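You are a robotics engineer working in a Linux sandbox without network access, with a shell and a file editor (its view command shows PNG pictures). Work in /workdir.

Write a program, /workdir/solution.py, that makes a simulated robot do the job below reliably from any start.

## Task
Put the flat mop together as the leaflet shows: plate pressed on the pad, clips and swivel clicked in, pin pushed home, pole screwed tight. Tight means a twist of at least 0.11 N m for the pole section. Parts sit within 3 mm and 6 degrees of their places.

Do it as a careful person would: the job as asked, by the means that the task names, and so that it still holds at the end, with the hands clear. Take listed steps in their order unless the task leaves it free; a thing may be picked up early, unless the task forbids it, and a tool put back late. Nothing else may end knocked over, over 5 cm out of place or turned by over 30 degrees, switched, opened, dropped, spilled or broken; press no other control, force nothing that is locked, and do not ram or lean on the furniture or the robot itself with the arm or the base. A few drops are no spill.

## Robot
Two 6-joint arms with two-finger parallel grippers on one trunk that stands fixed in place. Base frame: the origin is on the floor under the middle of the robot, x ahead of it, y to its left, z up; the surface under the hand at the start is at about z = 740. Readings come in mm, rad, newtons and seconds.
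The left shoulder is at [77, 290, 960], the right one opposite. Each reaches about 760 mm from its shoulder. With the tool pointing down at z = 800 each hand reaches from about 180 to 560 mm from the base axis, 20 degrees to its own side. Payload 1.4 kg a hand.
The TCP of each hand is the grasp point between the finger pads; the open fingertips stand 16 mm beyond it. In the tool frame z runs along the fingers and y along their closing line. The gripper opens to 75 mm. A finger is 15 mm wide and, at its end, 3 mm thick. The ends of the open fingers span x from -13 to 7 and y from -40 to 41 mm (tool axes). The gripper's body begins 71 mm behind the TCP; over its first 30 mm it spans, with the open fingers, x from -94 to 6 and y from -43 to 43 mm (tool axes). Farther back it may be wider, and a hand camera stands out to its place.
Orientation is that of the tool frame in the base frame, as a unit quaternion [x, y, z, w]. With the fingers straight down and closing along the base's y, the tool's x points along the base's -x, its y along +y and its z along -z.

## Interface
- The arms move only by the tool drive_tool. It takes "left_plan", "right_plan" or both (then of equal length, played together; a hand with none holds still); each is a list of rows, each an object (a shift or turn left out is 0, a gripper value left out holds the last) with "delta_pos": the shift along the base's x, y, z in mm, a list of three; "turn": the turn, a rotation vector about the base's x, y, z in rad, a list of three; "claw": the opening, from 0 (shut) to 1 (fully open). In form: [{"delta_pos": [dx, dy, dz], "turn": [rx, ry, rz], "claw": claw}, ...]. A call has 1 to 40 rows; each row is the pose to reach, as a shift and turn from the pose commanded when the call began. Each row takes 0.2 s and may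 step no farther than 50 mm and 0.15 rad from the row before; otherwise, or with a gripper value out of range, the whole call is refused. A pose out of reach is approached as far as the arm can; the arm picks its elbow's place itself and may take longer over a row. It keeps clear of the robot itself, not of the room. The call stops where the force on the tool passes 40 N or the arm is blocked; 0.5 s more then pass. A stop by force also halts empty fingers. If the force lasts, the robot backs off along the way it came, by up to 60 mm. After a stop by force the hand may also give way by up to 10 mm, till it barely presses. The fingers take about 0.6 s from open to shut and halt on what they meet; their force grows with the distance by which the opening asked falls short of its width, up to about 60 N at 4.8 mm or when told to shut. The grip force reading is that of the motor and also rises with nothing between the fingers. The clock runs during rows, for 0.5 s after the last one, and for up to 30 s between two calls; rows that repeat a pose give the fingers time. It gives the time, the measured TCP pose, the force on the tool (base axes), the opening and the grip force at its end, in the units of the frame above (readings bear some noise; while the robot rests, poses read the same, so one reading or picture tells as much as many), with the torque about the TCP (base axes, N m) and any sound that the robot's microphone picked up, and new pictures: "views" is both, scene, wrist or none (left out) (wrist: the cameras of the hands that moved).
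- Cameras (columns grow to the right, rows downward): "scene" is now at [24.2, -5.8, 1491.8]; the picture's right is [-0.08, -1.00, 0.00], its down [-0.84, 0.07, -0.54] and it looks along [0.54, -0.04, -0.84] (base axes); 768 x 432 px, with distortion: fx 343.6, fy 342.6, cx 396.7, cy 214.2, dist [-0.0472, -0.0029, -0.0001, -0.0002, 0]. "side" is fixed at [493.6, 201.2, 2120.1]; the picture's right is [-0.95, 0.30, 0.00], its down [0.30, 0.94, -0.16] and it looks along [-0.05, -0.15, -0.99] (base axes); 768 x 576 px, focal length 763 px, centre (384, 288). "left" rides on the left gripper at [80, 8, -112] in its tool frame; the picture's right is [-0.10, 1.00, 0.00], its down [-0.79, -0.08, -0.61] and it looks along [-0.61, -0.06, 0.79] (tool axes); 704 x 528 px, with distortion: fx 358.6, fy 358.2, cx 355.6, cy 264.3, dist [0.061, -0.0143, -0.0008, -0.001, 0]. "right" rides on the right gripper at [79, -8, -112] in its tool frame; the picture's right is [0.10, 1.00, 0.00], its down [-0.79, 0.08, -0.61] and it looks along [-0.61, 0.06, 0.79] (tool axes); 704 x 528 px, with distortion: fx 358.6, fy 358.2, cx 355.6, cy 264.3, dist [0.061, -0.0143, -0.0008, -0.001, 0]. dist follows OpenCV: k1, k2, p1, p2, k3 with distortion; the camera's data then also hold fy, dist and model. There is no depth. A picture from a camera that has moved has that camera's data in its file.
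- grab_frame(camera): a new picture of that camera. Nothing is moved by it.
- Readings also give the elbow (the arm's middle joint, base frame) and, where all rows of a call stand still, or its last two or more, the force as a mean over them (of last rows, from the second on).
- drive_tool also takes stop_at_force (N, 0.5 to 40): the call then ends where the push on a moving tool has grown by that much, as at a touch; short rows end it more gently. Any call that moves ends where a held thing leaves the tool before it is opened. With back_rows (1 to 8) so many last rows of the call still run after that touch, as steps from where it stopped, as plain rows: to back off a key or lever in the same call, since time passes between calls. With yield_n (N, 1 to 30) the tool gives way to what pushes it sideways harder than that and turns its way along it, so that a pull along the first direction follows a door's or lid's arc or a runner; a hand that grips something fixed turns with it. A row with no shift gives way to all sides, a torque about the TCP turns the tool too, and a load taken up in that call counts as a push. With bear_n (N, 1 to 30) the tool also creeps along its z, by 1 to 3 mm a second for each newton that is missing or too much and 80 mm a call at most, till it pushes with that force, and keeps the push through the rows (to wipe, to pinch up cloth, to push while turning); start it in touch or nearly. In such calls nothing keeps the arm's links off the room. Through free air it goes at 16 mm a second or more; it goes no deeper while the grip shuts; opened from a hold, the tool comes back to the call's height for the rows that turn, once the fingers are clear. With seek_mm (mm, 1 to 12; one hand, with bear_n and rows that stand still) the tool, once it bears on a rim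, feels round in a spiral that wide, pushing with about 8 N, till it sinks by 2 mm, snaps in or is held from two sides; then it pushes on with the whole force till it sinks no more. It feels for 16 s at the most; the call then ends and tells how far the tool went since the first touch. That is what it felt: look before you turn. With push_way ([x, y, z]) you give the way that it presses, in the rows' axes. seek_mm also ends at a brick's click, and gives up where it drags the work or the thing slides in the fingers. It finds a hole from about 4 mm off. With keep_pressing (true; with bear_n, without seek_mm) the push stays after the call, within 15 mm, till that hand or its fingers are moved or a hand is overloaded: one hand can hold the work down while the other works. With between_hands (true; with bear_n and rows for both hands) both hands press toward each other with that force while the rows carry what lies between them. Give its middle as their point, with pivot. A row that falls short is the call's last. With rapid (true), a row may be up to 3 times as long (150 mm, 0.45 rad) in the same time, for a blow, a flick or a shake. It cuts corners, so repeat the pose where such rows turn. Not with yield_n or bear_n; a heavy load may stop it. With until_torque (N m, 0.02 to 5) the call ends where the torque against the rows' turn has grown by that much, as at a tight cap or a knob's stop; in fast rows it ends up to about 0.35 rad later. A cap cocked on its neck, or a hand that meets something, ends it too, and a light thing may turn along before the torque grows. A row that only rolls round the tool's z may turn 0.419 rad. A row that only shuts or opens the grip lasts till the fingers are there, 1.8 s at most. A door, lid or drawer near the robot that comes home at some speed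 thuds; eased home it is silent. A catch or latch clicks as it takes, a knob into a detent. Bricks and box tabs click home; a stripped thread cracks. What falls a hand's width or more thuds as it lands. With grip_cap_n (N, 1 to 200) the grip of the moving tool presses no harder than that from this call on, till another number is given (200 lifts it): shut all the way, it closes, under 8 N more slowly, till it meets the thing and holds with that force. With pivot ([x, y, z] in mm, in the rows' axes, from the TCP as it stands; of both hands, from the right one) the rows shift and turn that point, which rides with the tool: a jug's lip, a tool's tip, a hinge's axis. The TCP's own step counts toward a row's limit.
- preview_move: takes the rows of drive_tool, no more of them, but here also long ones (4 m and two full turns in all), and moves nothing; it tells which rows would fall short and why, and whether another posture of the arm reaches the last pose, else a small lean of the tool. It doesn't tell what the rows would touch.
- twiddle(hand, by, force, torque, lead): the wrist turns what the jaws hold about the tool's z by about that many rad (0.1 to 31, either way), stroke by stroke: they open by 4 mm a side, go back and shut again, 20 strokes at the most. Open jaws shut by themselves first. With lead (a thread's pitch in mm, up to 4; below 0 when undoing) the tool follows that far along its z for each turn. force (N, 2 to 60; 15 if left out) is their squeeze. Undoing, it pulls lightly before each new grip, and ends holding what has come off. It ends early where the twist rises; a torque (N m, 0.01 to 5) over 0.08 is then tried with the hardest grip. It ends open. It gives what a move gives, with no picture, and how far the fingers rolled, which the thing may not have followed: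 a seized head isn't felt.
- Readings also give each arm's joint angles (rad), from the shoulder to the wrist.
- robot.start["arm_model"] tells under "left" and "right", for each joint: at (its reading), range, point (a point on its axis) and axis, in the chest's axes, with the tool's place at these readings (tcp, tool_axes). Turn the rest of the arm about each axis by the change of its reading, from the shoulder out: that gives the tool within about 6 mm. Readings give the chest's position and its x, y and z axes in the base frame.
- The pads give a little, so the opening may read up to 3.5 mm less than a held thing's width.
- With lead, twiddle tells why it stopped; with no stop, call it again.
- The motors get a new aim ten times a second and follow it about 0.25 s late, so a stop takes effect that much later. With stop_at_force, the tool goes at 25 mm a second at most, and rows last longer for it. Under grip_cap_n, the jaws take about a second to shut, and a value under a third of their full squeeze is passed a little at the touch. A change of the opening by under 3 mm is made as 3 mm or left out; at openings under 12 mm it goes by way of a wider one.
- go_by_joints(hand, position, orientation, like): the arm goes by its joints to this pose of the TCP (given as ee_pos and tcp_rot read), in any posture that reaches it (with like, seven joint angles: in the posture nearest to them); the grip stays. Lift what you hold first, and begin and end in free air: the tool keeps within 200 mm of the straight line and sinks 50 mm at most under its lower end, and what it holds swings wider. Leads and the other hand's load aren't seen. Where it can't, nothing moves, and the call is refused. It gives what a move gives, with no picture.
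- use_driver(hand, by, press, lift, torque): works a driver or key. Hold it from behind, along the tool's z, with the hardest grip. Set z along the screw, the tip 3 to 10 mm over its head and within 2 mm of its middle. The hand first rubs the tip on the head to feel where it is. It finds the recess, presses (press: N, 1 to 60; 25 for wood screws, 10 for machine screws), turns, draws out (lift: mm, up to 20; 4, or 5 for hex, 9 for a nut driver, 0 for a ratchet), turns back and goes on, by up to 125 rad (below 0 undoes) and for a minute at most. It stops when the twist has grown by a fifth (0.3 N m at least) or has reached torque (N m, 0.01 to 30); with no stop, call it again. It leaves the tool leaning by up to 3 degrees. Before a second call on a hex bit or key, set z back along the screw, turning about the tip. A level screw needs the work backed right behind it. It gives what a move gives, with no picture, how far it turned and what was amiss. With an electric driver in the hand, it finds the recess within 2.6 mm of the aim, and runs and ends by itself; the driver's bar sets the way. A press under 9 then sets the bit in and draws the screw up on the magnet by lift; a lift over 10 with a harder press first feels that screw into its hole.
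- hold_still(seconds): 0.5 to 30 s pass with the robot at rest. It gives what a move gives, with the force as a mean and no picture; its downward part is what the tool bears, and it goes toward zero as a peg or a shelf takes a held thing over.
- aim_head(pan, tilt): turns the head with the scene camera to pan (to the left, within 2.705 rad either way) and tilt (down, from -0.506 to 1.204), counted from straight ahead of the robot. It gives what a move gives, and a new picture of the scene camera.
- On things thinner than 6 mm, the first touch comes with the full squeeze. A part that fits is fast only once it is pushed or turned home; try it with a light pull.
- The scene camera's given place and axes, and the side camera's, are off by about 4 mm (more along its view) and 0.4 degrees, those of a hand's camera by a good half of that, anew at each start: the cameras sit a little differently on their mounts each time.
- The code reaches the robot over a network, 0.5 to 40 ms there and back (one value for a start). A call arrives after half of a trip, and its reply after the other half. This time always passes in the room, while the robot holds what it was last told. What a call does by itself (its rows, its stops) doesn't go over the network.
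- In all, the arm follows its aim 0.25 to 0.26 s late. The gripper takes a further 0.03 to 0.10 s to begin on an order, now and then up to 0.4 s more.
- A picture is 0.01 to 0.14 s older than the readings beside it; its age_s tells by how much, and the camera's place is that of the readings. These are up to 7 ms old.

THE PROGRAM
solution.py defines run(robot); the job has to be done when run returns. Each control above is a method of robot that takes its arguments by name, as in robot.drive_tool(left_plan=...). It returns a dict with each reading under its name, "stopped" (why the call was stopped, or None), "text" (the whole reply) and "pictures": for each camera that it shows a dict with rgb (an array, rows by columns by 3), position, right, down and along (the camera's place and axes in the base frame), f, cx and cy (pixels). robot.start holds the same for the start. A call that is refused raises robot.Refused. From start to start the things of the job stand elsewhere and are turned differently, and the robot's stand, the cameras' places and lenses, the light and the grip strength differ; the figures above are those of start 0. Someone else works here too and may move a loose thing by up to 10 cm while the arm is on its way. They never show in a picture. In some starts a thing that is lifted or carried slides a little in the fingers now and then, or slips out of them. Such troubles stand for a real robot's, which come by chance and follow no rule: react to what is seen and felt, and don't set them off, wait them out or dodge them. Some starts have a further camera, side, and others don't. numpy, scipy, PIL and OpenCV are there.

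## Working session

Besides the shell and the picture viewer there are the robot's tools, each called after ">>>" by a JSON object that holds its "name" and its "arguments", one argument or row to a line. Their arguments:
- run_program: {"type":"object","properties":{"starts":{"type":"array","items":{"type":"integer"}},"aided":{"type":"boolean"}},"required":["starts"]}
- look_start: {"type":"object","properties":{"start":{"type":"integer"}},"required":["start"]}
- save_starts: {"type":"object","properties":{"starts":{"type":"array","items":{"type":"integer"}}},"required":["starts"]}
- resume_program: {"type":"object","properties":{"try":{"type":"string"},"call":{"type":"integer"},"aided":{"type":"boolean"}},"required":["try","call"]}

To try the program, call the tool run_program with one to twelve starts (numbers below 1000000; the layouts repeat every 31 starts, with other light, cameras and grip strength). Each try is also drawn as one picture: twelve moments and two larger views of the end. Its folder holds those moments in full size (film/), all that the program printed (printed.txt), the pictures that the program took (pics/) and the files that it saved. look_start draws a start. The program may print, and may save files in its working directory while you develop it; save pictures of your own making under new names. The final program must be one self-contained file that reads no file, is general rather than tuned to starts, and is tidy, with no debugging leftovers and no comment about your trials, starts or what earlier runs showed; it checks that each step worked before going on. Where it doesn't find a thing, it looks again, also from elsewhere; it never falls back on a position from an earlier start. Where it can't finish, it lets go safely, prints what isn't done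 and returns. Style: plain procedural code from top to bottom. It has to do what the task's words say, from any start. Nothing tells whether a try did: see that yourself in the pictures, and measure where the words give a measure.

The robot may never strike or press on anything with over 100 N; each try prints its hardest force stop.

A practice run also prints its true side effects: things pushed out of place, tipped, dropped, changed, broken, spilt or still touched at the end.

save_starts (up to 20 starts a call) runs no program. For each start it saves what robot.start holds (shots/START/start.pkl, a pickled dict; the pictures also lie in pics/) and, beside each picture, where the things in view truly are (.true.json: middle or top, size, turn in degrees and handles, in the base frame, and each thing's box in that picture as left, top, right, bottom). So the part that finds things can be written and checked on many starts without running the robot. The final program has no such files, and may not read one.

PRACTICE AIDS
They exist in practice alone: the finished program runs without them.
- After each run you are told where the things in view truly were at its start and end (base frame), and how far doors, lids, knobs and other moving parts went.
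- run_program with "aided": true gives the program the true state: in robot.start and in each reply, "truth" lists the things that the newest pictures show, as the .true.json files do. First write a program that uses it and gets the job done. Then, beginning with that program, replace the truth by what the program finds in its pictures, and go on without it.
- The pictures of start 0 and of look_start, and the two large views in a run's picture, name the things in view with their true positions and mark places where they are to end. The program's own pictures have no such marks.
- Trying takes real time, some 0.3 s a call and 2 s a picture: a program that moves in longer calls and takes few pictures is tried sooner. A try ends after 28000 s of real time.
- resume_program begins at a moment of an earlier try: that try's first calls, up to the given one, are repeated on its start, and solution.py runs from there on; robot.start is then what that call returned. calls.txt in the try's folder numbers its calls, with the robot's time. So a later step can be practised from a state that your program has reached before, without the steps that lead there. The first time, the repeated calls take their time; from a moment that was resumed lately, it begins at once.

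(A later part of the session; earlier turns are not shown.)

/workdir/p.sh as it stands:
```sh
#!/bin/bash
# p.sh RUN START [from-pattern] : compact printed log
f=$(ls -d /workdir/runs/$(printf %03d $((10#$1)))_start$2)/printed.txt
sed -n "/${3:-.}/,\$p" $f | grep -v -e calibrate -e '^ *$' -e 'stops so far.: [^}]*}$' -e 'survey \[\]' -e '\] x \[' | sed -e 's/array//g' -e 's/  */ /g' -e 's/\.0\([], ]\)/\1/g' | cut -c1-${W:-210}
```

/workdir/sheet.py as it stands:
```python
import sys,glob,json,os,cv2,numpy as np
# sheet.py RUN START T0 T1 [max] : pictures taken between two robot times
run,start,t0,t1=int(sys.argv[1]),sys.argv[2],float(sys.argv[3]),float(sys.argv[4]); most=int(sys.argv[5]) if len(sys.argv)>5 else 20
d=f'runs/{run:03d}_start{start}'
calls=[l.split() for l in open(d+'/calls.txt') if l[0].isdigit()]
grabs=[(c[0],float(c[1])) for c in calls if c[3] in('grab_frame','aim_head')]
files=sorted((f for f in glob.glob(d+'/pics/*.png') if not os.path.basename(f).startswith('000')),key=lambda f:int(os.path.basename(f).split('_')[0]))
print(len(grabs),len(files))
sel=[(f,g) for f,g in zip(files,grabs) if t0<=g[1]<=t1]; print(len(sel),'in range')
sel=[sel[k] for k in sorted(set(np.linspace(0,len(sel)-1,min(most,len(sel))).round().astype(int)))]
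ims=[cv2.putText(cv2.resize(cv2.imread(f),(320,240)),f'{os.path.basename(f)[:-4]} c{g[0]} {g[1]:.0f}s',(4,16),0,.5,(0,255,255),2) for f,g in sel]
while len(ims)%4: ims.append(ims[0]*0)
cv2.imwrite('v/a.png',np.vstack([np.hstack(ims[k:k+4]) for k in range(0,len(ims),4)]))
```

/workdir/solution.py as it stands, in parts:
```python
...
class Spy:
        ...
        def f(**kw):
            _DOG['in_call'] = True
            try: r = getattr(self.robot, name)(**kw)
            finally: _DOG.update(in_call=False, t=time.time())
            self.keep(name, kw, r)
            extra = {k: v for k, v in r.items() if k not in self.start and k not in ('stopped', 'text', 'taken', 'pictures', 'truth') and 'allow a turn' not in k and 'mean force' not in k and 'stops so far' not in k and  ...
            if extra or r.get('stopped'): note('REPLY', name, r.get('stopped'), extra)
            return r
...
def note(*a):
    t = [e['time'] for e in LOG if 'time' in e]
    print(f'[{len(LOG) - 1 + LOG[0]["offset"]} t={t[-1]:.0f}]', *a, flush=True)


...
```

```bash
cd /workdir; for s in 417 421 424; do echo "== $s"; W=190 ./p.sh 51 $s | grep "STEP\|TROUBLE\|Not done\|put together\|fringe\|bench\|hunt\|clear by\|drawn back\|socket there\|survey\|REPLY" | head -60; done
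```

```text
== 417
[0 t=0] STEP things found
[4 t=8] survey {'leaflet': [665, -15], 'plate': [269, -86], 'pad': [423, -16], 'holder': [406, -317], 'pole': [392, -354], 'socket': [305, -347], 'pin': [546, -478], 'fork': [239, 153], 'cli
[17 t=43] STEP plate pressed on the pad
[64 t=122] bench [355. 40. 749.] 63.025357464390545 1.3364127872458742
[80 t=165] fringe 2 0.59 222 [-0.26 0.23 -9. 0. -0. 0.14] <pad [356, 34, 744] -120 0> <plate [356, 34, 761] -120 0>
[80 t=165] STEP first clip clicked in
[110 t=221] REPLY drive_tool None {'heard': 'snap'}
[113 t=223] REPLY drive_tool None {'heard': 'pop'}
[125 t=236] REPLY drive_tool None {'heard': 'snap'}
[128 t=239] STEP second clip clicked in
[179 t=325] REPLY drive_tool None {'heard': 'snap'}
[184 t=330] STEP fork clicked in
[198 t=355] bench [345. 15. 749.] 20.05352282957881 1.7604083742378585
[213 t=390] fringe 2 0.59 191 [-0.06 0.37 -9.05 0. -0. 0.14] <pad [347, 11, 744] -162 0> <plate [347, 10, 761] -162 0>
[274 t=492] REPLY drive_tool None {'heard': 'snap'}
[279 t=497] STEP socket set in the fork
[329 t=635] STEP pin pushed home
[366 t=704] socket there 0.72 38 [ 0.04 0.09 -0.22 0.31 -0.34 -0.04]
[447 t=831] STEP pole stood in the socket
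[452 t=849] fringe 2 0.62 244 [-0.12 0.09 -8.99 0. -0. 0.19] <pad [346, 1, 744] -160 0> <plate [346, 1, 761] -160 0>
[493 t=930] STEP pole screwed tight
The mop is put together.
== 421
[0 t=0] STEP things found
[4 t=8] survey {'leaflet': [733, -25], 'plate': [269, 153], 'pad': [456, -56], 'holder': [527, -348], 'pole': [505, -383], 'socket': [240, -343], 'pin': [206, -178], 'fork': [379, 176], 'cli
[17 t=41] STEP plate pressed on the pad
[31 t=75] REPLY drive_tool stopped in row 4 (right hand): the held thing left the tool; the commanded pose is now the measured one {}
[31 t=75] TROUBLE stopped in row 4 (right hand): the held thing left the tool; the commanded pose is now the measured one 
[39 t=86] STEP plate pressed on the pad
[133 t=242] REPLY drive_tool stopped in row 13 (right hand): the arm was blocked; the commanded pose is now the measured one {}
[146 t=259] bench [400. 0. 749.] 45.83662361046586 3.413836146090728
[161 t=285] fringe 2 0.56 207 [ 0.5 -0.25 -9. 0. -0. 0.65] <pad [387, 1, 744] -134 0> <plate [386, 0, 761] 46 0>
[161 t=285] STEP first clip clicked in
[192 t=347] REPLY drive_tool None {'heard': 'snap'}
[197 t=352] STEP second clip clicked in
[227 t=407] REPLY drive_tool None {'heard': 'snap'}
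[232 t=412] STEP fork clicked in
[245 t=444] bench [405. 15. 749.] 20.05352282957881 0.7925591336509765
[260 t=477] fringe 2 0.56 266 [ 0.66 -0.41 -9. 0. -0. 0.51] <pad [396, 20, 744] -160 0> <plate [395, 20, 761] 20 0>
[322 t=585] REPLY drive_tool None {'heard': 'snap'}
[327 t=590] STEP socket set in the fork
[361 t=663] STEP pin pushed home
[397 t=731] socket there 0.75 43 [ 0.26 0.14 0.01 0.28 -0.39 0.05]
[482 t=850] STEP pole stood in the socket
[487 t=867] fringe 2 0.52 185 [ 0.73 -0.2 -9.06 0.01 0.01 0.65] <pad [397, 17, 744] -160 0> <plate [396, 17, 761] 20 0>
[531 t=953] STEP pole screwed tight
[809 t=1243] clear by [-32.28 16.35 -3.69]
The mop is put together.
== 424
[0 t=0] STEP things found
[4 t=8] survey {'leaflet': [735, -5], 'plate': [324, 6], 'pad': [480, -75], 'holder': [518, -368], 'pole': [529, -408], 'socket': [398, -363], 'pin': [309, -362], 'fork': [564, 141], 'clip1'
[17 t=40] STEP plate pressed on the pad
[66 t=123] bench [415. -20. 749.] 37.242256683503506 5.111543777287182
[80 t=148] fringe 2 0.55 250 [ 0.43 -0.26 -9. 0. -0. 0.23] <pad [416, -22, 744] -143 0> <plate [415, -22, 761] -143 0>
[80 t=148] STEP first clip clicked in
[111 t=204] REPLY drive_tool None {'heard': 'snap'}
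[116 t=209] STEP second clip clicked in
[149 t=266] REPLY drive_tool None {'heard': 'snap'}
[154 t=272] STEP fork clicked in
[166 t=296] bench [405. -25. 749.] 20.05352282957881 1.498278202023509
[180 t=321] fringe 2 0.55 182 [ 0.71 -0.38 -9.01 -0. -0. 0.21] <pad [407, -27, 744] -160 0> <plate [406, -27, 761] -160 0>
[224 t=390] REPLY drive_tool None {'heard': 'snap'}
[229 t=395] STEP socket set in the fork
[259 t=477] TROUBLE the socket or the mop isn't where it should be 
[273 t=499] STEP socket set in the fork
[312 t=585] STEP pin pushed home
[347 t=649] socket there 0.87 65 [-0.11 -0.59 -0.13 1.42 -0.73 -0.67]
[433 t=766] STEP pole stood in the socket
[438 t=782] fringe 2 0.58 230 [ 0.31 -0.34 -8.99 0. 0. 0.22] <pad [408, -38, 744] -152 0> <plate [407, -38, 761] -152 0>
[480 t=867] STEP pole screwed tight
The mop is put together.
```

```bash
cd /workdir && W=170 ./p.sh 51 424 | awk -F'[[ ]' '$2>=345 && $2<434' | head -50; echo; W=200 ./p.sh 51 424 | awk -F'[[ ]' '$2>=229 && $2<275' | head -30; echo; W=200 ./p.sh 51 421 | awk -F'[[ ]' '$2>=100 && $2<146' | head -30
```

```text
[345 t=642] seat pin 0.96 0.57 [ -1.5 -51.85 0.3 -1.02 -0.14 -0.05] <plate [404, -34, 761] -153 0> <pin [430, -88, 792] 27 1>
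[347 t=649] socket there 0.87 65 [-0.11 -0.59 -0.13 1.42 -0.73 -0.67]
[348 t=649] refit pin 2 0.91 49 [-0. -0.1 0.47 0.01 -0.08 -0.01] <pin [430, -88, 792] 27 1> <section [525, -404, 885] -76 0>
[350 t=649] seat pin 0.88 0.61 [ -1.59 -52.23 1.48 -0.9 -0.2 -0.01] <plate [404, -34, 761] -153 0> <pin [430, -88, 792] 27 1>
[350 t=649] hold plate 25.72062296673047 1 [40.09 3.05 14.06] [25. 51. 90. 13. 48. 17.]
[357 t=658] holder sees 0.62 156 [-0.96 1.25 -1.4 -0.49 -0.59 -0.03]
[365 t=668] seat pin 0.95 0.56 [ -3.02 -43.86 -5.25 -1.74 0.72 -0.35] <plate [404, -34, 761] -153 0> <pin [425, -81, 786] 27 2>
[367 t=672] stroke 0 [ 14.16 -33.78 -4.93]
[369 t=676] stroke 1 [ 16.7 -33.37 -1.4 ]
[371 t=678] went on [ 13.08 -25.9 -2.31]
[373 t=678] seat pin 0.94 0.61 [ -0.34 -28.98 -1.15 0.59 0.49 0.16] <plate [404, -34, 761] -153 0> <pin [421, -67, 790] 27 3>
[373 t=678] insert pin 0 29 1.2 [ 0.7 -1.2 -0.4]
[377 t=680] seat pin 0.94 0.61 [ -0.58 -29.03 -0.82 1.4 0.2 -0.27] <plate [404, -34, 761] -153 0> <pin [420, -67, 790] 27 3>
[377 t=680] press 5 [ 3.8 -4. -0.6] [-0.8 3.3 16.6]
[381 t=682] seat pin 0.94 0.62 [ -0.77 -28.53 -0.42 1.86 0.1 -0.56] <plate [404, -34, 761] -153 0> <pin [420, -67, 790] 26 3>
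[381 t=682] press 7 [ 4.4 -6.2 -0.9] [-1.4 4.2 20.3]
[385 t=683] seat pin 0.94 0.63 [ -0.72 -27.57 -0.11 2.22 0.16 -0.45] <plate [404, -33, 761] -153 0> <pin [420, -66, 790] 26 3>
[385 t=683] press 9 [ 5.3 -8.5 -0.6] [-1.8 6.3 21. ]
[389 t=685] seat pin 0.94 0.62 [ -0.59 -26.63 0.28 2.5 0.3 -0.61] <plate [404, -33, 761] -153 0> <pin [419, -65, 790] 26 3>
[389 t=685] press 11 [ 7. -8.7 -0.9] [-2.7 6.5 24.3]
[393 t=687] seat pin 0.97 0.61 [ -0.35 -22.77 0.66 3.09 0.44 -0.38] <plate [404, -33, 761] -153 0> <pin [417, -61, 790] 26 3>
[393 t=687] press 13 [ 7.4 -10.6 -1.5] [-4.2 7.7 29.7]
[397 t=689] seat pin 0.93 0.6 [ -0.3 -12.85 0.84 3.84 0.4 -0.22] <plate [404, -33, 761] -153 0> <pin [413, -52, 790] 27 3>
[397 t=689] press 15 [ 8.3 -10.8 -0.7] [-4.7 9.2 28.7]
[401 t=691] seat pin 0.95 0.57 [ -0.23 -12.57 1.41 1.35 0.14 -0.22] <plate [404, -33, 761] -153 0> <pin [413, -52, 791] 27 0>
[401 t=691] press 1 [ 2.6 -2.3 1.1] [ 1.1 0.3 11.3]
[416 t=712] in seat pin 2 0.84 69 63.9 [-0.04 -0.83 -0.7 1.69 -1.71 0.42] <plate [404, -33, 761] -153 0> <pin [413, -52, 790] 27 2>
[422 t=736] at grasp [-0.25 -0.39 0.1 -0.25 0.04 0.07]
[423 t=742] cap 14 58.9 ['snap']
[424 t=743] cap 22 53.1 ['snap']
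[425 t=744] cap 30 47.2 ['snap']
[426 t=745] cap 42 47 ['snap']
[433 t=766] in seat pin 2 0.77 45 39.6 [-0.15 -1.07 -0.41 0.07 0.05 -1.81] <plate [407, -38, 761] -152 0> <pin [411, -46, 791] 26 3>
[433 t=766] STEP pole stood in the socket

[229 t=395] STEP socket set in the fork
[234 t=409] spot socket (0.85, 119, 0.71, ([-2.47, -0.1 , -0.21, -0.58, -0.63, 0.92]))
[234 t=409] plan socket right final 29 tilts [29.92 30. ] [405.16 -27.58 777.5 ]
[236 t=412] spot socket (0.83, 122, 9, ([ 0.01, 0.81, -0.05, 0.47, 0.48, 0.34]))
[238 t=416] spot socket (0.76, 111, 9, ([0.06, 1.83, 0.17, 0.37, 0.27, 1.06]))
[239 t=419] at grasp [-0.48 0.25 -0.29 0.19 0.06 -0.17]
[243 t=422] load socket 0.76 74 [-0.46 -0.42 -0.23 0.92 -0.04 0.43]
[243 t=422] route 852 15 100 2
[245 t=427] load socket 0.73 73 [-0.6 0.25 1.77 -0.55 -1.85 -0.2 ]
[248 t=431] seat socket 0.66 0.75 [ 1.7 1.21 36.94 1.95 0.18 0.02] <plate [406, -27, 761] -160 0> <socket [404, -29, 857] 20 2>
[249 t=435] stroke 0 [-2.68 -0.6 29.36]
[250 t=438] stroke 1 [ 1.12 0.03 31.39]
[251 t=442] stroke 2 [ 0.51 -0.6 31.26]
[252 t=446] stroke 3 [-0.8 -0.68 28.74]
[253 t=450] stroke 4 [-0.53 -0.35 30.5 ]
[254 t=453] went on [ 0.56 0.4 24.72]
[255 t=453] seat socket 0.58 0.73 [ 0.11 1.45 24.94 1.01 -0.86 1.9 ] <plate [406, -27, 761] -160 0> <socket [407, -29, 845] 27 1>
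[256 t=461] weave 3 [ 0.35 -2.27 25.31] [2.1 1.6 3.9]
[257 t=469] weave 6 [ 1.34 -3.19 25.12] [1.1 1. 5.7]
[258 t=477] weave 9 [-5.17 -9.65 9.8 ] [ 2. 1.2 -0.5]
[259 t=477] seat socket 0.53 0.11 [ 5.89 6.59 8.38 0.97 -2.36 1.89] <plate [404, -34, 761] -153 0> <socket [400, -35, 828] 25 3>
[259 t=477] TROUBLE the socket or the mop isn't where it should be 
[263 t=480] route 852 15 100 2
[273 t=499] look round {'leaflet': 0.93, 'holder': 0.63, 'pole': 0.62, 'socket': 0.65, 'pin': 0.72} {'socket'}
[273 t=499] STEP socket set in the fork

[101 t=197] pad 3 0.89 0.91 183 [-3.41 -0.03 34.39 0.05 -0.04 -0.44] <pad [447, -55, 744] -91 0> <plate [443, -55, 795] 88 0>
[101 t=197] pad 3 0.89 0.91 183 [-3.41 -0.03 34.39 0.05 -0.04 -0.44] <pad [447, -55, 744] -91 0> <plate [443, -55, 795] 88 0>
[103 t=201] stroke 0 [-0.21 -0.15 10.95]
[104 t=201] landing 9 (0.98, ([-0.25, 0.51, -0.07, -0.02, 0.01, 0.07]), ([-0.46, 0.36, 10.88, -0.04, -0.04, 0.13])) <pad [447, -55, 744] -91 0> <plate [446, -55, 772] 89 0>
[106 t=205] stroke 0 [-0.47 -0.17 5.75]
[107 t=205] landing 4.5 (0.97, ([ 0.55, -0.4 , -0.11, -0.01, 0.02, 0.08]), ([ 0.08, -0.57, 5.63, -0.08, -0.02, -0.16])) <pad [447, -55, 744] -91 0> <plate [446, -56, 766] 88 0>
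[109 t=207] went on 5.63379958048688 [1.09 0.28 1.27]
[118 t=221] load plate 0.87 182 [ 0.18 0.36 -0.29 0.1 0.24 0.15]
[123 t=226] pad 3 0.89 0.57 133 [-1.43 -0.63 34.19 -0.25 -0.02 -0.04] <pad [447, -55, 744] -91 0> <plate [445, -56, 795] 89 0>
[123 t=226] pad 3 0.89 0.57 133 [-1.43 -0.63 34.19 -0.25 -0.02 -0.04] <pad [447, -55, 744] -91 0> <plate [445, -56, 795] 89 0>
[125 t=230] stroke 0 [-0.85 -0.48 11.32]
[126 t=230] landing 9 (0.9, ([ 0.66, 0.21, 0.04, -0.02, -0. , 0.08]), ([-0.2 , -0.27, 11.36, -0.08, -0.27, 0.02])) <pad [447, -55, 744] -91 0> <plate [446, -56, 772] 89 0>
[128 t=233] stroke 0 [ 0.07 -0.08 6.49]
[129 t=233] landing 4.5 (0.91, ([ 0.19, -0.27, -0.12, -0.02, 0. , 0.03]), ([ 0.26, -0.36, 6.37, -0.07, -0.07, -0.26])) <pad [447, -55, 744] -91 0> <plate [446, -56, 767] 88 0>
[131 t=236] went on 6.36977365954283 [0. 0.26 0.12]
[133 t=242] REPLY drive_tool stopped in row 13 (right hand): the arm was blocked; the commanded pose is now the measured one {}
[133 t=242] press failed stopped in row 13 (right hand): the arm was blocked; the commanded pose is now the measured one
[140 t=249] load plate 0.78 162 [-0.06 0.9 -0.1 -0.01 -0.05 0.11]
[145 t=253] pad 3 0.72 0.01 1 [-6.08 -3.2 23.45 -0.73 1.51 -0.53] <pad [439, -58, 767] -91 2> <plate [440, -58, 784] 89 2>
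[145 t=253] hangs 0.65 293 [ 0.67 -2.38 -0.42 0.43 0.25 0.77]
```

```bash
cd /workdir && python3 final.py && cp solution.py final_v3.py && python3 -m py_compile solution.py && grep -c "note(" solution.py; grep -n "note(\|truly\|traceback\|sys\." solution.py | head; wc -l solution.py
```

```text
unused top: ['run']
twice: []
lines 2985 longest 148 over150 0
0
159:    """How far the links truly stand from the motors' readings: offsets and sag under their own weight."""
177:    """Where the tool truly is at these joint readings."""
183:    """The joint readings at which the tool truly has these poses, and whether the arm can take them."""
2985 solution.py
```

>>> {"name": "run_program", "arguments": {
  "starts": [551,552,553,554,555,556,557,558,559,560,561,562]
}}

```text
start 551: the program ran to its end; ended at 1251 s after 792 calls; force stops 0; side effects: none; picture: runs/052_start551/film.png
truly, at the start (base frame, mm): mop pad middle [486.0, 38.0, 744.0], turned 73.0 degrees; mop plate middle [295.0, -40.0, 752.0], turned 92.0 degrees; pole socket middle [521.0, 57.0, 791.0], turned -26.0 degrees; hinge pin middle [352.0, -261.0, 748.0], turned 157.0 degrees; end clip middle [434.0, 293.0, 751.0], turned 158.0 degrees; end clip middle [308.0, 422.0, 751.0], turned -17.0 degrees; swivel fork middle [584.0, 307.0, 753.0], turned 133.0 degrees; pole section middle [482.0, -312.0, 885.0], turned -94.0 degrees; mop parts holder middle [485.0, -273.0, 758.0], turned -94.0 degrees
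truly, at the end (base frame, mm): mop pad middle [410.0, 10.0, 744.0], turned 20.0 degrees; mop plate middle [410.0, 11.0, 761.0], turned -160.0 degrees; pole socket middle [410.0, 11.0, 819.0], turned -162.0 degrees; hinge pin middle [413.0, 3.0, 791.0], turned 19.0 degrees; end clip middle [537.0, 57.0, 764.0], turned 19.0 degrees; end clip middle [283.0, -34.0, 764.0], turned -160.0 degrees; swivel fork middle [410.0, 11.0, 778.0], turned 20.0 degrees; pole section middle [410.0, 11.0, 968.0], turned -6.0 degrees
The mop is put together.

start 552: the program ran to its end; ended at 1199 s after 778 calls; force stops 0; side effects: none; picture: runs/052_start552/film.png
truly, at the start (base frame, mm): mop pad middle [534.0, 64.0, 744.0], turned -85.0 degrees; mop plate middle [359.0, 179.0, 752.0], turned -87.0 degrees; pole socket middle [462.0, -283.0, 782.0], turned -158.0 degrees; hinge pin middle [461.0, -210.0, 748.0], turned 117.0 degrees; end clip middle [555.0, 290.0, 751.0], turned -91.0 degrees; end clip middle [462.0, 348.0, 751.0], turned 35.0 degrees; swivel fork middle [677.0, 419.0, 753.0], turned 175.0 degrees; pole section middle [570.0, -315.0, 885.0], turned -78.0 degrees; mop parts holder middle [561.0, -276.0, 758.0], turned -78.0 degrees
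truly, at the end (base frame, mm): mop pad middle [420.0, 5.0, 744.0], turned -159.0 degrees; mop plate middle [420.0, 7.0, 761.0], turned -158.0 degrees; pole socket middle [420.0, 7.0, 819.0], turned 19.0 degrees; hinge pin middle [423.0, -2.0, 791.0], turned 21.0 degrees; end clip middle [545.0, 56.0, 764.0], turned -159.0 degrees; end clip middle [294.0, -43.0, 764.0], turned 22.0 degrees; swivel fork middle [420.0, 7.0, 778.0], turned -159.0 degrees; pole section middle [420.0, 6.0, 968.0], turned 10.0 degrees
The mop is put together.

start 553: the program ran to its end; ended at 1404 s after 886 calls; force stops 0; side effects: none; picture: runs/052_start553/film.png
truly, at the start (base frame, mm): mop pad middle [415.0, -30.0, 744.0], turned -90.0 degrees; mop plate middle [263.0, -109.0, 752.0], turned -84.0 degrees; pole socket middle [372.0, -81.0, 791.0], turned 98.0 degrees; hinge pin middle [292.0, -342.0, 748.0], turned 58.0 degrees; end clip middle [252.0, 204.0, 751.0], turned -97.0 degrees; end clip middle [340.0, 308.0, 751.0], turned 50.0 degrees; swivel fork middle [566.0, -69.0, 753.0], turned 82.0 degrees; pole section middle [464.0, -388.0, 885.0], turned -99.0 degrees; mop parts holder middle [471.0, -349.0, 758.0], turned -99.0 degrees
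truly, at the end (base frame, mm): mop pad middle [369.0, 2.0, 744.0], turned -158.0 degrees; mop plate middle [367.0, 4.0, 761.0], turned -159.0 degrees; pole socket middle [368.0, 4.0, 819.0], turned 20.0 degrees; hinge pin middle [371.0, -5.0, 791.0], turned 21.0 degrees; end clip middle [242.0, -46.0, 764.0], turned -159.0 degrees; end clip middle [493.0, 53.0, 764.0], turned 21.0 degrees; swivel fork middle [367.0, 4.0, 778.0], turned -159.0 degrees; pole section middle [368.0, 3.0, 968.0], turned 9.0 degrees
The mop is put together.

start 554: the program ran to its end; ended at 1158 s after 752 calls; force stops 0; side effects: none; picture: runs/052_start554/film.png
truly, at the start (base frame, mm): mop pad middle [552.0, -5.0, 744.0], turned -86.0 degrees; mop plate middle [334.0, 150.0, 752.0], turned 87.0 degrees; pole socket middle [353.0, -254.0, 782.0], turned 36.0 degrees; hinge pin middle [462.0, -218.0, 748.0], turned -82.0 degrees; end clip middle [333.0, 390.0, 751.0], turned 14.0 degrees; end clip middle [415.0, 393.0, 751.0], turned -22.0 degrees; swivel fork middle [501.0, 370.0, 753.0], turned 164.0 degrees; pole section middle [620.0, -350.0, 885.0], turned -70.0 degrees
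truly, at the end (base frame, mm): mop pad middle [442.0, 12.0, 744.0], turned -161.0 degrees; mop plate middle [441.0, 13.0, 761.0], turned 19.0 degrees; pole socket middle [441.0, 13.0, 819.0], turned -163.0 degrees; hinge pin middle [444.0, 4.0, 791.0], turned 18.0 degrees; end clip middle [569.0, 57.0, 764.0], turned -161.0 degrees; end clip middle [314.0, -31.0, 764.0], turned -161.0 degrees; swivel fork middle [441.0, 13.0, 778.0], turned -161.0 degrees; pole section middle [441.0, 13.0, 968.0], turned 18.0 degrees
The mop is put together.

start 555: the program ran to its end; ended at 1242 s after 771 calls; force stops 0; side effects: none; picture: runs/052_start555/film.png
truly, at the start (base frame, mm): mop pad middle [419.0, -40.0, 744.0], turned -88.0 degrees; mop plate middle [275.0, 24.0, 752.0], turned -85.0 degrees; pole socket middle [415.0, -455.0, 782.0], turned 35.0 degrees; hinge pin middle [556.0, -331.0, 748.0], turned -23.0 degrees; end clip middle [448.0, 228.0, 751.0], turned -177.0 degrees; end clip middle [264.0, 374.0, 751.0], turned -99.0 degrees; swivel fork middle [460.0, 350.0, 753.0], turned -106.0 degrees; pole section middle [327.0, -355.0, 885.0], turned -69.0 degrees; mop parts holder middle [313.0, -317.0, 758.0], turned -69.0 degrees; mop leaflet middle [662.0, -43.0, 873.0], turned -101.0 degrees
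truly, at the end (base frame, mm): mop pad middle [350.0, 3.0, 744.0], turned -161.0 degrees; mop plate middle [350.0, 3.0, 761.0], turned -161.0 degrees; pole socket middle [350.0, 3.0, 819.0], turned -163.0 degrees; hinge pin middle [353.0, -6.0, 791.0], turned 18.0 degrees; end clip middle [222.0, -41.0, 764.0], turned -162.0 degrees; end clip middle [478.0, 46.0, 764.0], turned -161.0 degrees; swivel fork middle [350.0, 3.0, 778.0], turned -161.0 degrees; pole section middle [350.0, 2.0, 968.0], turned 77.0 degrees
The mop is put together.

start 556: the program ran to its end; ended at 1106 s after 735 calls; force stops 0; side effects: none; picture: runs/052_start556/film.png
truly, at the start (base frame, mm): mop pad middle [511.0, 93.0, 744.0], turned -87.0 degrees; mop plate middle [373.0, 97.0, 752.0], turned -92.0 degrees; pole socket middle [238.0, -189.0, 782.0], turned 169.0 degrees; hinge pin middle [507.0, -401.0, 748.0], turned 158.0 degrees; end clip middle [270.0, 205.0, 751.0], turned -62.0 degrees; end clip middle [393.0, 367.0, 751.0], turned -17.0 degrees; swivel fork middle [509.0, 326.0, 753.0], turned -116.0 degrees; pole section middle [441.0, -285.0, 885.0], turned -123.0 degrees; mop parts holder middle [463.0, -252.0, 758.0], turned -123.0 degrees
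truly, at the end (base frame, mm): mop pad middle [388.0, 25.0, 744.0], turned -162.0 degrees; mop plate middle [388.0, 24.0, 761.0], turned -162.0 degrees; pole socket middle [388.0, 24.0, 819.0], turned -164.0 degrees; hinge pin middle [391.0, 15.0, 791.0], turned 16.0 degrees; end clip middle [517.0, 66.0, 764.0], turned -162.0 degrees; end clip middle [260.0, -17.0, 764.0], turned -162.0 degrees; swivel fork middle [388.0, 24.0, 778.0], turned -162.0 degrees; pole section middle [388.0, 24.0, 968.0], turned -9.0 degrees
The mop is put together.

start 557: the program ran to its end; ended at 1101 s after 760 calls; force stops 0; side effects: none; picture: runs/052_start557/film.png
truly, at the start (base frame, mm): mop pad middle [427.0, 102.0, 744.0], turned 89.0 degrees; mop plate middle [261.0, 31.0, 752.0], turned -84.0 degrees; pole socket middle [189.0, -199.0, 782.0], turned 97.0 degrees; hinge pin middle [376.0, -196.0, 748.0], turned -156.0 degrees; end clip middle [382.0, 343.0, 751.0], turned -49.0 degrees; end clip middle [253.0, 516.0, 751.0], turned 45.0 degrees; swivel fork middle [240.0, 352.0, 753.0], turned 94.0 degrees; pole section middle [515.0, -278.0, 885.0], turned -97.0 degrees; mop parts holder middle [519.0, -238.0, 758.0], turned -97.0 degrees
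truly, at the end (base frame, mm): mop pad middle [372.0, 11.0, 744.0], turned 17.0 degrees; mop plate middle [373.0, 12.0, 761.0], turned -162.0 degrees; pole socket middle [372.0, 12.0, 819.0], turned 15.0 degrees; hinge pin middle [375.0, 3.0, 791.0], turned 17.0 degrees; end clip middle [244.0, -29.0, 764.0], turned -162.0 degrees; end clip middle [501.0, 53.0, 764.0], turned -163.0 degrees; swivel fork middle [373.0, 12.0, 778.0], turned 17.0 degrees; pole section middle [372.0, 12.0, 968.0], turned -13.0 degrees
The mop is put together.

start 558: the program ran to its end; ended at 1163 s after 765 calls; force stops 0; side effects: none; picture: runs/052_start558/film.png
truly, at the start (base frame, mm): mop pad middle [515.0, -30.0, 744.0], turned -90.0 degrees; mop plate middle [352.0, -10.0, 752.0], turned -82.0 degrees; pole socket middle [485.0, -92.0, 791.0], turned -106.0 degrees; hinge pin middle [327.0, -330.0, 748.0], turned 114.0 degrees; end clip middle [396.0, 226.0, 751.0], turned 52.0 degrees; end clip middle [539.0, 362.0, 751.0], turned 51.0 degrees; swivel fork middle [476.0, 206.0, 753.0], turned 11.0 degrees; pole section middle [508.0, -353.0, 885.0], turned -101.0 degrees; mop parts holder middle [516.0, -313.0, 758.0], turned -101.0 degrees
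truly, at the end (base frame, mm): mop pad middle [438.0, 5.0, 744.0], turned -162.0 degrees; mop plate middle [438.0, 6.0, 761.0], turned -162.0 degrees; pole socket middle [439.0, 7.0, 819.0], turned 16.0 degrees; hinge pin middle [441.0, -2.0, 791.0], turned 17.0 degrees; end clip middle [310.0, -35.0, 764.0], turned 18.0 degrees; end clip middle [567.0, 48.0, 764.0], turned 18.0 degrees; swivel fork middle [438.0, 6.0, 778.0], turned -162.0 degrees; pole section middle [439.0, 7.0, 968.0], turned -16.0 degrees
The mop is put together.

start 559: the program ran to its end; ended at 1311 s after 814 calls; force stops 0; side effects: none; picture: runs/052_start559/film.png
truly, at the start (base frame, mm): mop pad middle [452.0, -125.0, 744.0], turned -95.0 degrees; mop plate middle [252.0, -83.0, 752.0], turned -85.0 degrees; pole socket middle [311.0, -317.0, 782.0], turned 49.0 degrees; hinge pin middle [233.0, -350.0, 748.0], turned -29.0 degrees; end clip middle [269.0, 143.0, 751.0], turned 91.0 degrees; end clip middle [501.0, 179.0, 751.0], turned -94.0 degrees; swivel fork middle [353.0, 156.0, 753.0], turned -121.0 degrees; pole section middle [325.0, -470.0, 885.0], turned -87.0 degrees; mop parts holder middle [323.0, -430.0, 758.0], turned -87.0 degrees; mop leaflet middle [674.0, -219.0, 873.0], turned -87.0 degrees
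truly, at the end (base frame, mm): mop pad middle [375.0, 8.0, 744.0], turned -158.0 degrees; mop plate middle [374.0, 9.0, 761.0], turned -158.0 degrees; pole socket middle [374.0, 8.0, 819.0], turned -159.0 degrees; hinge pin middle [377.0, 0.0, 791.0], turned 22.0 degrees; end clip middle [499.0, 60.0, 764.0], turned -157.0 degrees; end clip middle [249.0, -43.0, 764.0], turned -158.0 degrees; swivel fork middle [374.0, 9.0, 778.0], turned 22.0 degrees; pole section middle [374.0, 8.0, 968.0], turned 5.0 degrees
The mop is put together.

start 560: the program ran to its end; ended at 1307 s after 838 calls; force stops 0; side effects: none; picture: runs/052_start560/film.png
truly, at the start (base frame, mm): mop pad middle [504.0, 46.0, 744.0], turned 103.0 degrees; mop plate middle [335.0, -13.0, 752.0], turned -89.0 degrees; pole socket middle [453.0, -73.0, 782.0], turned -118.0 degrees; hinge pin middle [349.0, -328.0, 748.0], turned 83.0 degrees; end clip middle [304.0, 447.0, 751.0], turned 69.0 degrees; end clip middle [559.0, 294.0, 751.0], turned 131.0 degrees; swivel fork middle [436.0, 327.0, 753.0], turned 167.0 degrees; pole section middle [449.0, -341.0, 885.0], turned -117.0 degrees; mop parts holder middle [467.0, -305.0, 758.0], turned -117.0 degrees
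truly, at the end (base frame, mm): mop pad middle [414.0, 7.0, 744.0], turned 13.0 degrees; mop plate middle [413.0, 7.0, 761.0], turned -167.0 degrees; pole socket middle [413.0, 7.0, 819.0], turned 11.0 degrees; hinge pin middle [415.0, -1.0, 791.0], turned 12.0 degrees; end clip middle [282.0, -23.0, 764.0], turned 13.0 degrees; end clip middle [545.0, 38.0, 764.0], turned -167.0 degrees; swivel fork middle [413.0, 7.0, 778.0], turned -167.0 degrees; pole section middle [413.0, 8.0, 968.0], turned -5.0 degrees
The mop is put together.

start 561: the program ran to its end; ended at 1350 s after 881 calls; force stops 0; side effects: none; picture: runs/052_start561/film.png
truly, at the start (base frame, mm): mop pad middle [422.0, -52.0, 744.0], turned -99.0 degrees; mop plate middle [242.0, -43.0, 752.0], turned -97.0 degrees; pole socket middle [438.0, -520.0, 782.0], turned -65.0 degrees; hinge pin middle [524.0, -323.0, 748.0], turned -38.0 degrees; end clip middle [265.0, 194.0, 751.0], turned 87.0 degrees; end clip middle [335.0, 376.0, 751.0], turned -89.0 degrees; swivel fork middle [455.0, 202.0, 753.0], turned 126.0 degrees; pole section middle [341.0, -396.0, 885.0], turned -124.0 degrees; mop parts holder middle [363.0, -363.0, 758.0], turned -124.0 degrees; mop leaflet middle [656.0, -17.0, 873.0], turned -89.0 degrees
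truly, at the end (base frame, mm): mop pad middle [348.0, 8.0, 744.0], turned -159.0 degrees; mop plate middle [347.0, 8.0, 761.0], turned -159.0 degrees; pole socket middle [347.0, 8.0, 819.0], turned 19.0 degrees; hinge pin middle [350.0, -1.0, 791.0], turned 20.0 degrees; end clip middle [221.0, -41.0, 764.0], turned 21.0 degrees; end clip middle [472.0, 57.0, 764.0], turned -159.0 degrees; swivel fork middle [347.0, 8.0, 778.0], turned -159.0 degrees; pole section middle [347.0, 8.0, 968.0], turned -45.0 degrees
The mop is put together.

start 562: the program ran to its end; ended at 1127 s after 766 calls; force stops 0; side effects: none; picture: runs/052_start562/film.png
truly, at the start (base frame, mm): mop pad middle [432.0, 26.0, 744.0], turned 93.0 degrees; mop plate middle [265.0, 102.0, 752.0], turned -92.0 degrees; pole socket middle [292.0, -196.0, 782.0], turned 131.0 degrees; hinge pin middle [219.0, -156.0, 748.0], turned 55.0 degrees; end clip middle [315.0, 411.0, 751.0], turned 17.0 degrees; end clip middle [257.0, 358.0, 751.0], turned 179.0 degrees; swivel fork middle [467.0, 267.0, 753.0], turned 75.0 degrees; pole section middle [442.0, -287.0, 885.0], turned -83.0 degrees; mop parts holder middle [437.0, -248.0, 758.0], turned -83.0 degrees; mop leaflet middle [692.0, 15.0, 873.0], turned -89.0 degrees
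truly, at the end (base frame, mm): mop pad middle [378.0, 14.0, 744.0], turned 21.0 degrees; mop plate middle [378.0, 14.0, 761.0], turned -159.0 degrees; pole socket middle [378.0, 14.0, 819.0], turned 19.0 degrees; hinge pin middle [381.0, 6.0, 791.0], turned 20.0 degrees; end clip middle [252.0, -34.0, 764.0], turned -159.0 degrees; end clip middle [504.0, 63.0, 764.0], turned 21.0 degrees; swivel fork middle [378.0, 14.0, 778.0], turned -159.0 degrees; pole section middle [378.0, 14.0, 968.0], turned 58.0 degrees
The mop is put together.
```

```bash
cd /workdir; cmp solution.py runs/052_start551/solution.py && echo same; cat > t105.py <<'EOF'
import glob,os
for st in range(551,563):
    d=f'runs/052_start{st}'
    calls=[l.split() for l in open(d+'/calls.txt') if l[0].isdigit()]
    grabs=[c for c in calls if c[3] in('grab_frame','aim_head')]
    files=sorted((os.path.basename(f) for f in glob.glob(d+'/pics/*.png') if not os.path.basename(f).startswith('000')),key=lambda f:int(f.split('_')[0]))
    print(st,'afresh',[c[1] for c in calls if c[3]=='go_by_joints'],'head',[round(float(g[1])) for f,g in zip(files,grabs) if 'scene' in f][2:])
EOF
python3 t105.py; for s in 417 421 424; do W=150 ./p.sh 51 $s | grep "\] turn\|\] stroke [0-9]* .*section" | tail -6; done
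```

```text
same
551 afresh [] head [910, 934, 968, 1001, 1034, 1067, 1101, 1134, 1167, 1200, 1218]
552 afresh [] head [866, 890, 923, 956, 990, 1022, 1055, 1088, 1121, 1154, 1170]
553 afresh [] head [956, 1075, 1097, 1128, 1160, 1191, 1222, 1253, 1284, 1315, 1346, 1372]
554 afresh [] head [832, 856, 889, 923, 956, 990, 1024, 1058, 1091, 1125]
555 afresh ['117.9'] head [118, 896, 920, 954, 987, 1021, 1054, 1089, 1122, 1156, 1190, 1208]
556 afresh [] head [768, 792, 826, 859, 892, 926, 959, 993, 1026, 1059, 1077]
557 afresh ['185.9'] head [186, 764, 788, 820, 853, 886, 919, 952, 984, 1017, 1050, 1067]
558 afresh [] head [832, 855, 888, 921, 954, 987, 1019, 1052, 1085, 1118, 1136]
559 afresh [] head [526, 993, 1016, 1050, 1082, 1115, 1148, 1181, 1215, 1248, 1281]
560 afresh ['867.8'] head [296, 442, 868, 973, 996, 1029, 1062, 1095, 1128, 1161, 1193, 1226, 1259, 1279]
561 afresh [] head [1024, 1048, 1082, 1115, 1149, 1183, 1217, 1251, 1285, 1317]
562 afresh [] head [805, 829, 862, 895, 929, 962, 996, 1029, 1062, 1094]
[756 t=1213] turn 8 19 0.04 [ 0. -1.4 2. ] 1012.5 ['snap']
[758 t=1214] turn 8 22 0.03 [ 0.3 -1.8 1.2] 1012.5 ['snap']
[760 t=1216] turn 8 25 0.11 [ 0.9 -2. 1. ] 1013 ['snap']
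[762 t=1218] turn 8 28 0.16 [ 1.2 -2.4 1.7] 1013.2 ['snap']
[764 t=1220] turn 8 31 0.23 [ 1.1 -2.2 1.3] 1014.1 ['snap']
[768 t=1222] stroke 8 [-0.32 0.28 0. -0. -0. 0.11] <plate [345, 2, 761] -160 0> <socket [345, 2, 819] -162 0> <section [345, 2, 968] 33 0>
[796 t=1233] turn 8 22 0.02 [-0.3 -1.8 1.4] 1018.2 ['snap']
[798 t=1235] turn 8 25 0.05 [ 0.9 -1.3 1.1] 1018.2 ['snap']
[800 t=1237] turn 8 28 0.12 [-1.1 -2.1 1.3] 1018.2 ['snap']
[802 t=1238] turn 8 31 0.18 [-0.3 -1.1 1.9] 1018.4 ['snap']
[804 t=1240] turn 8 34 0.37 [ 0.3 -3.4 0.5] 1018 ['snap']
[808 t=1243] stroke 8 [-0.85 0.2 -0. -0. 0. -0.66] <plate [396, 16, 761] 19 0> <socket [395, 16, 819] 17 0> <section [395, 15, 968] -10 0>
[745 t=1148] turn 8 22 0.05 [-0.5 -0.9 2.5] 1018.5 ['snap']
[747 t=1150] turn 8 25 0.04 [ 0.5 -1.1 1.2] 1018.8 ['snap']
[749 t=1152] turn 8 28 0.1 [-0.9 -1. 1.1] 1019.1 ['snap']
[751 t=1154] turn 8 31 0.21 [-0.5 -2.3 0.3] 1018.9 ['snap']
[753 t=1155] turn 8 34 0.37 [-0.1 -1.4 0.7] 1019.1 ['snap']
[757 t=1158] stroke 8 [-0.79 0.68 -0. -0. -0. -0.62] <plate [406, -37, 761] -153 0> <socket [405, -37, 819] 26 0> <section [406, -38, 968] 8 0>
```

View /workdir/runs/052_start553/film.png

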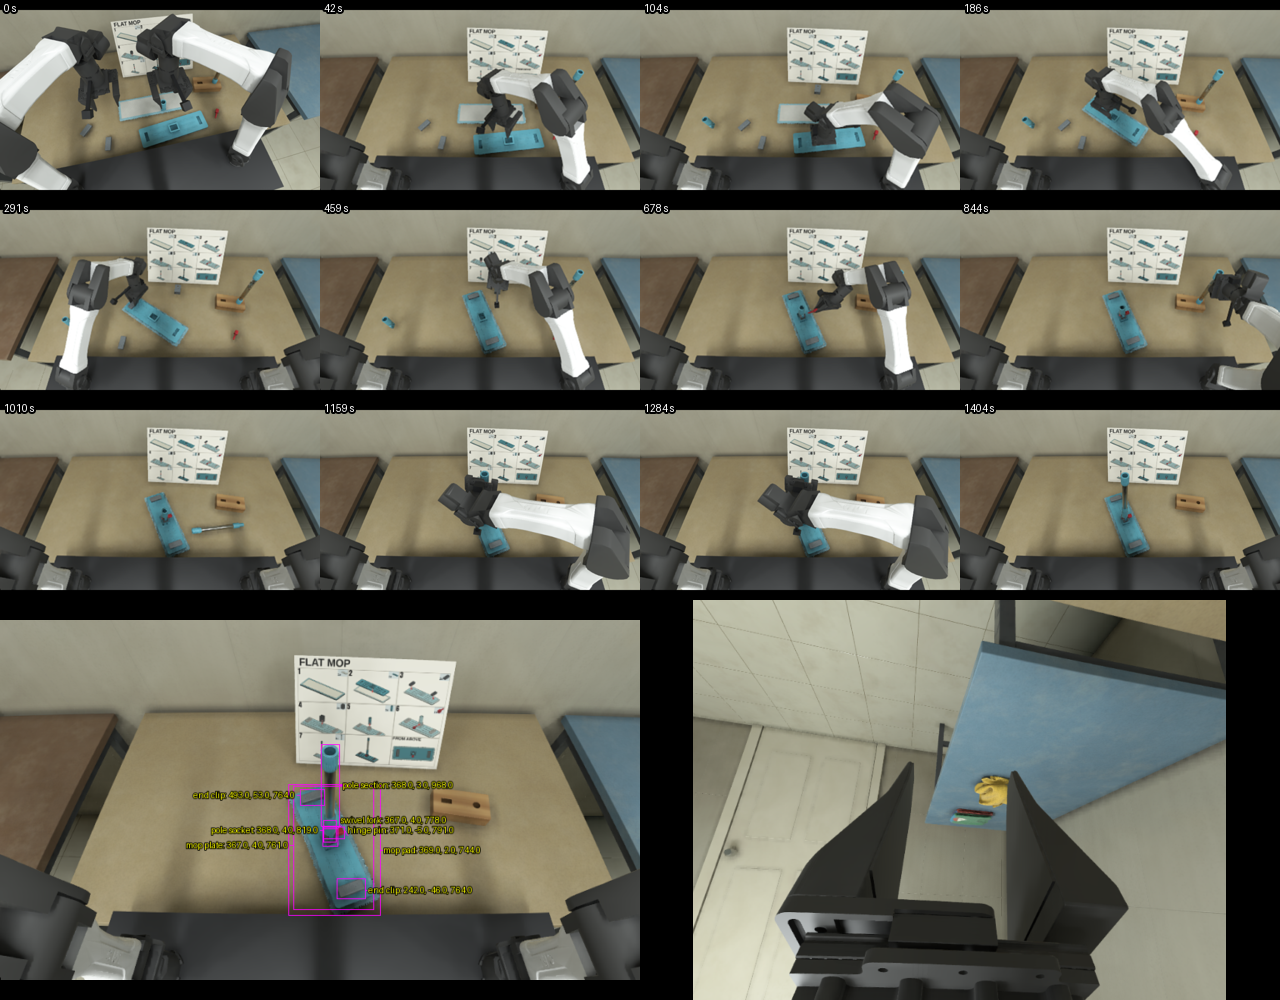

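```bash
cd /workdir && cat > t106.py <<'EOF'
import glob,os,cv2,numpy as np
rows=[]
for st,t in ((553,956),(555,118),(557,186),(559,526),(560,296),(560,442),(560,868)):
    d=f'runs/052_start{st}'
    calls=[l.split() for l in open(d+'/calls.txt') if l[0].isdigit()]
    grabs=[c for c in calls if c[3] in('grab_frame','aim_head')]
    files=sorted((f for f in glob.glob(d+'/pics/*.png') if not os.path.basename(f).startswith('000')),key=lambda f:int(os.path.basename(f).split('_')[0]))
    k=next(i for i,(f,g) in enumerate(zip(files,grabs)) if 'scene' in f and abs(float(g[1])-t)<1.5)
    ims=[]
    for i in range(k-3,k+2):
        im=cv2.imread(files[i]); im=im[60:400,160:620] if 'scene' in files[i] else im
        ims.append(cv2.putText(cv2.resize(im,(300,225)),f'{st} {os.path.basename(files[i])[:-4]} {float(grabs[i][1]):.0f}s',(4,16),0,.5,(0,255,255),2))
    rows.append(np.hstack(ims))
    a=int(grabs[k-1][0]); print(st,t,' '.join(f'{c[1]}:{c[3][:4]}' for c in calls[a-1:int(grabs[k][0])]))
cv2.imwrite('v/a.png',np.vstack(rows))
EOF
python3 t106.py; python3 sheet.py 52 553 780 860 16 >/dev/null; cp v/a.png v/b.png; python3 t106.py >/dev/null
```

```text
553 956 924.9:grab 925.2:prev 926.4:driv 927.5:driv 927.5:prev 929.0:driv 929.0:prev 930.1:driv 930.1:prev 931.6:driv 936.3:driv 942.1:driv 944.4:driv 945.7:driv 945.7:prev 947.5:driv 948.8:driv 948.8:prev 950.5:driv 956.0:driv 956.0:grab
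555 118 105.7:grab 106.9:driv 107.0:prev 108.1:driv 109.2:driv 109.3:prev 110.8:driv 117.2:driv 117.9:go_b 117.9:grab
557 186 172.3:grab 175.9:driv 177.2:driv 177.2:prev 178.7:driv 178.7:prev 179.8:driv 180.9:driv 180.9:prev 182.5:driv 185.2:driv 185.9:go_b 185.9:grab
559 526 506.5:grab 506.6:prev 507.7:driv 507.7:prev 509.2:driv 513.0:driv 515.3:driv 516.6:driv 516.6:prev 518.3:driv 519.6:driv 519.6:prev 521.1:driv 526.5:driv 526.5:grab
560 296 290.5:grab 295.5:driv 295.5:grab
560 442 424.7:grab 425.0:prev 426.1:driv 426.1:prev 427.8:driv 429.3:driv 431.8:driv 433.1:driv 433.1:prev 434.8:driv 436.1:driv 436.1:prev 437.9:driv 442.4:driv 442.4:grab
560 868 854.9:grab 856.3:driv 856.3:prev 857.4:driv 858.7:driv 858.7:prev 860.4:driv 867.1:driv 867.8:go_b 867.8:grab
```

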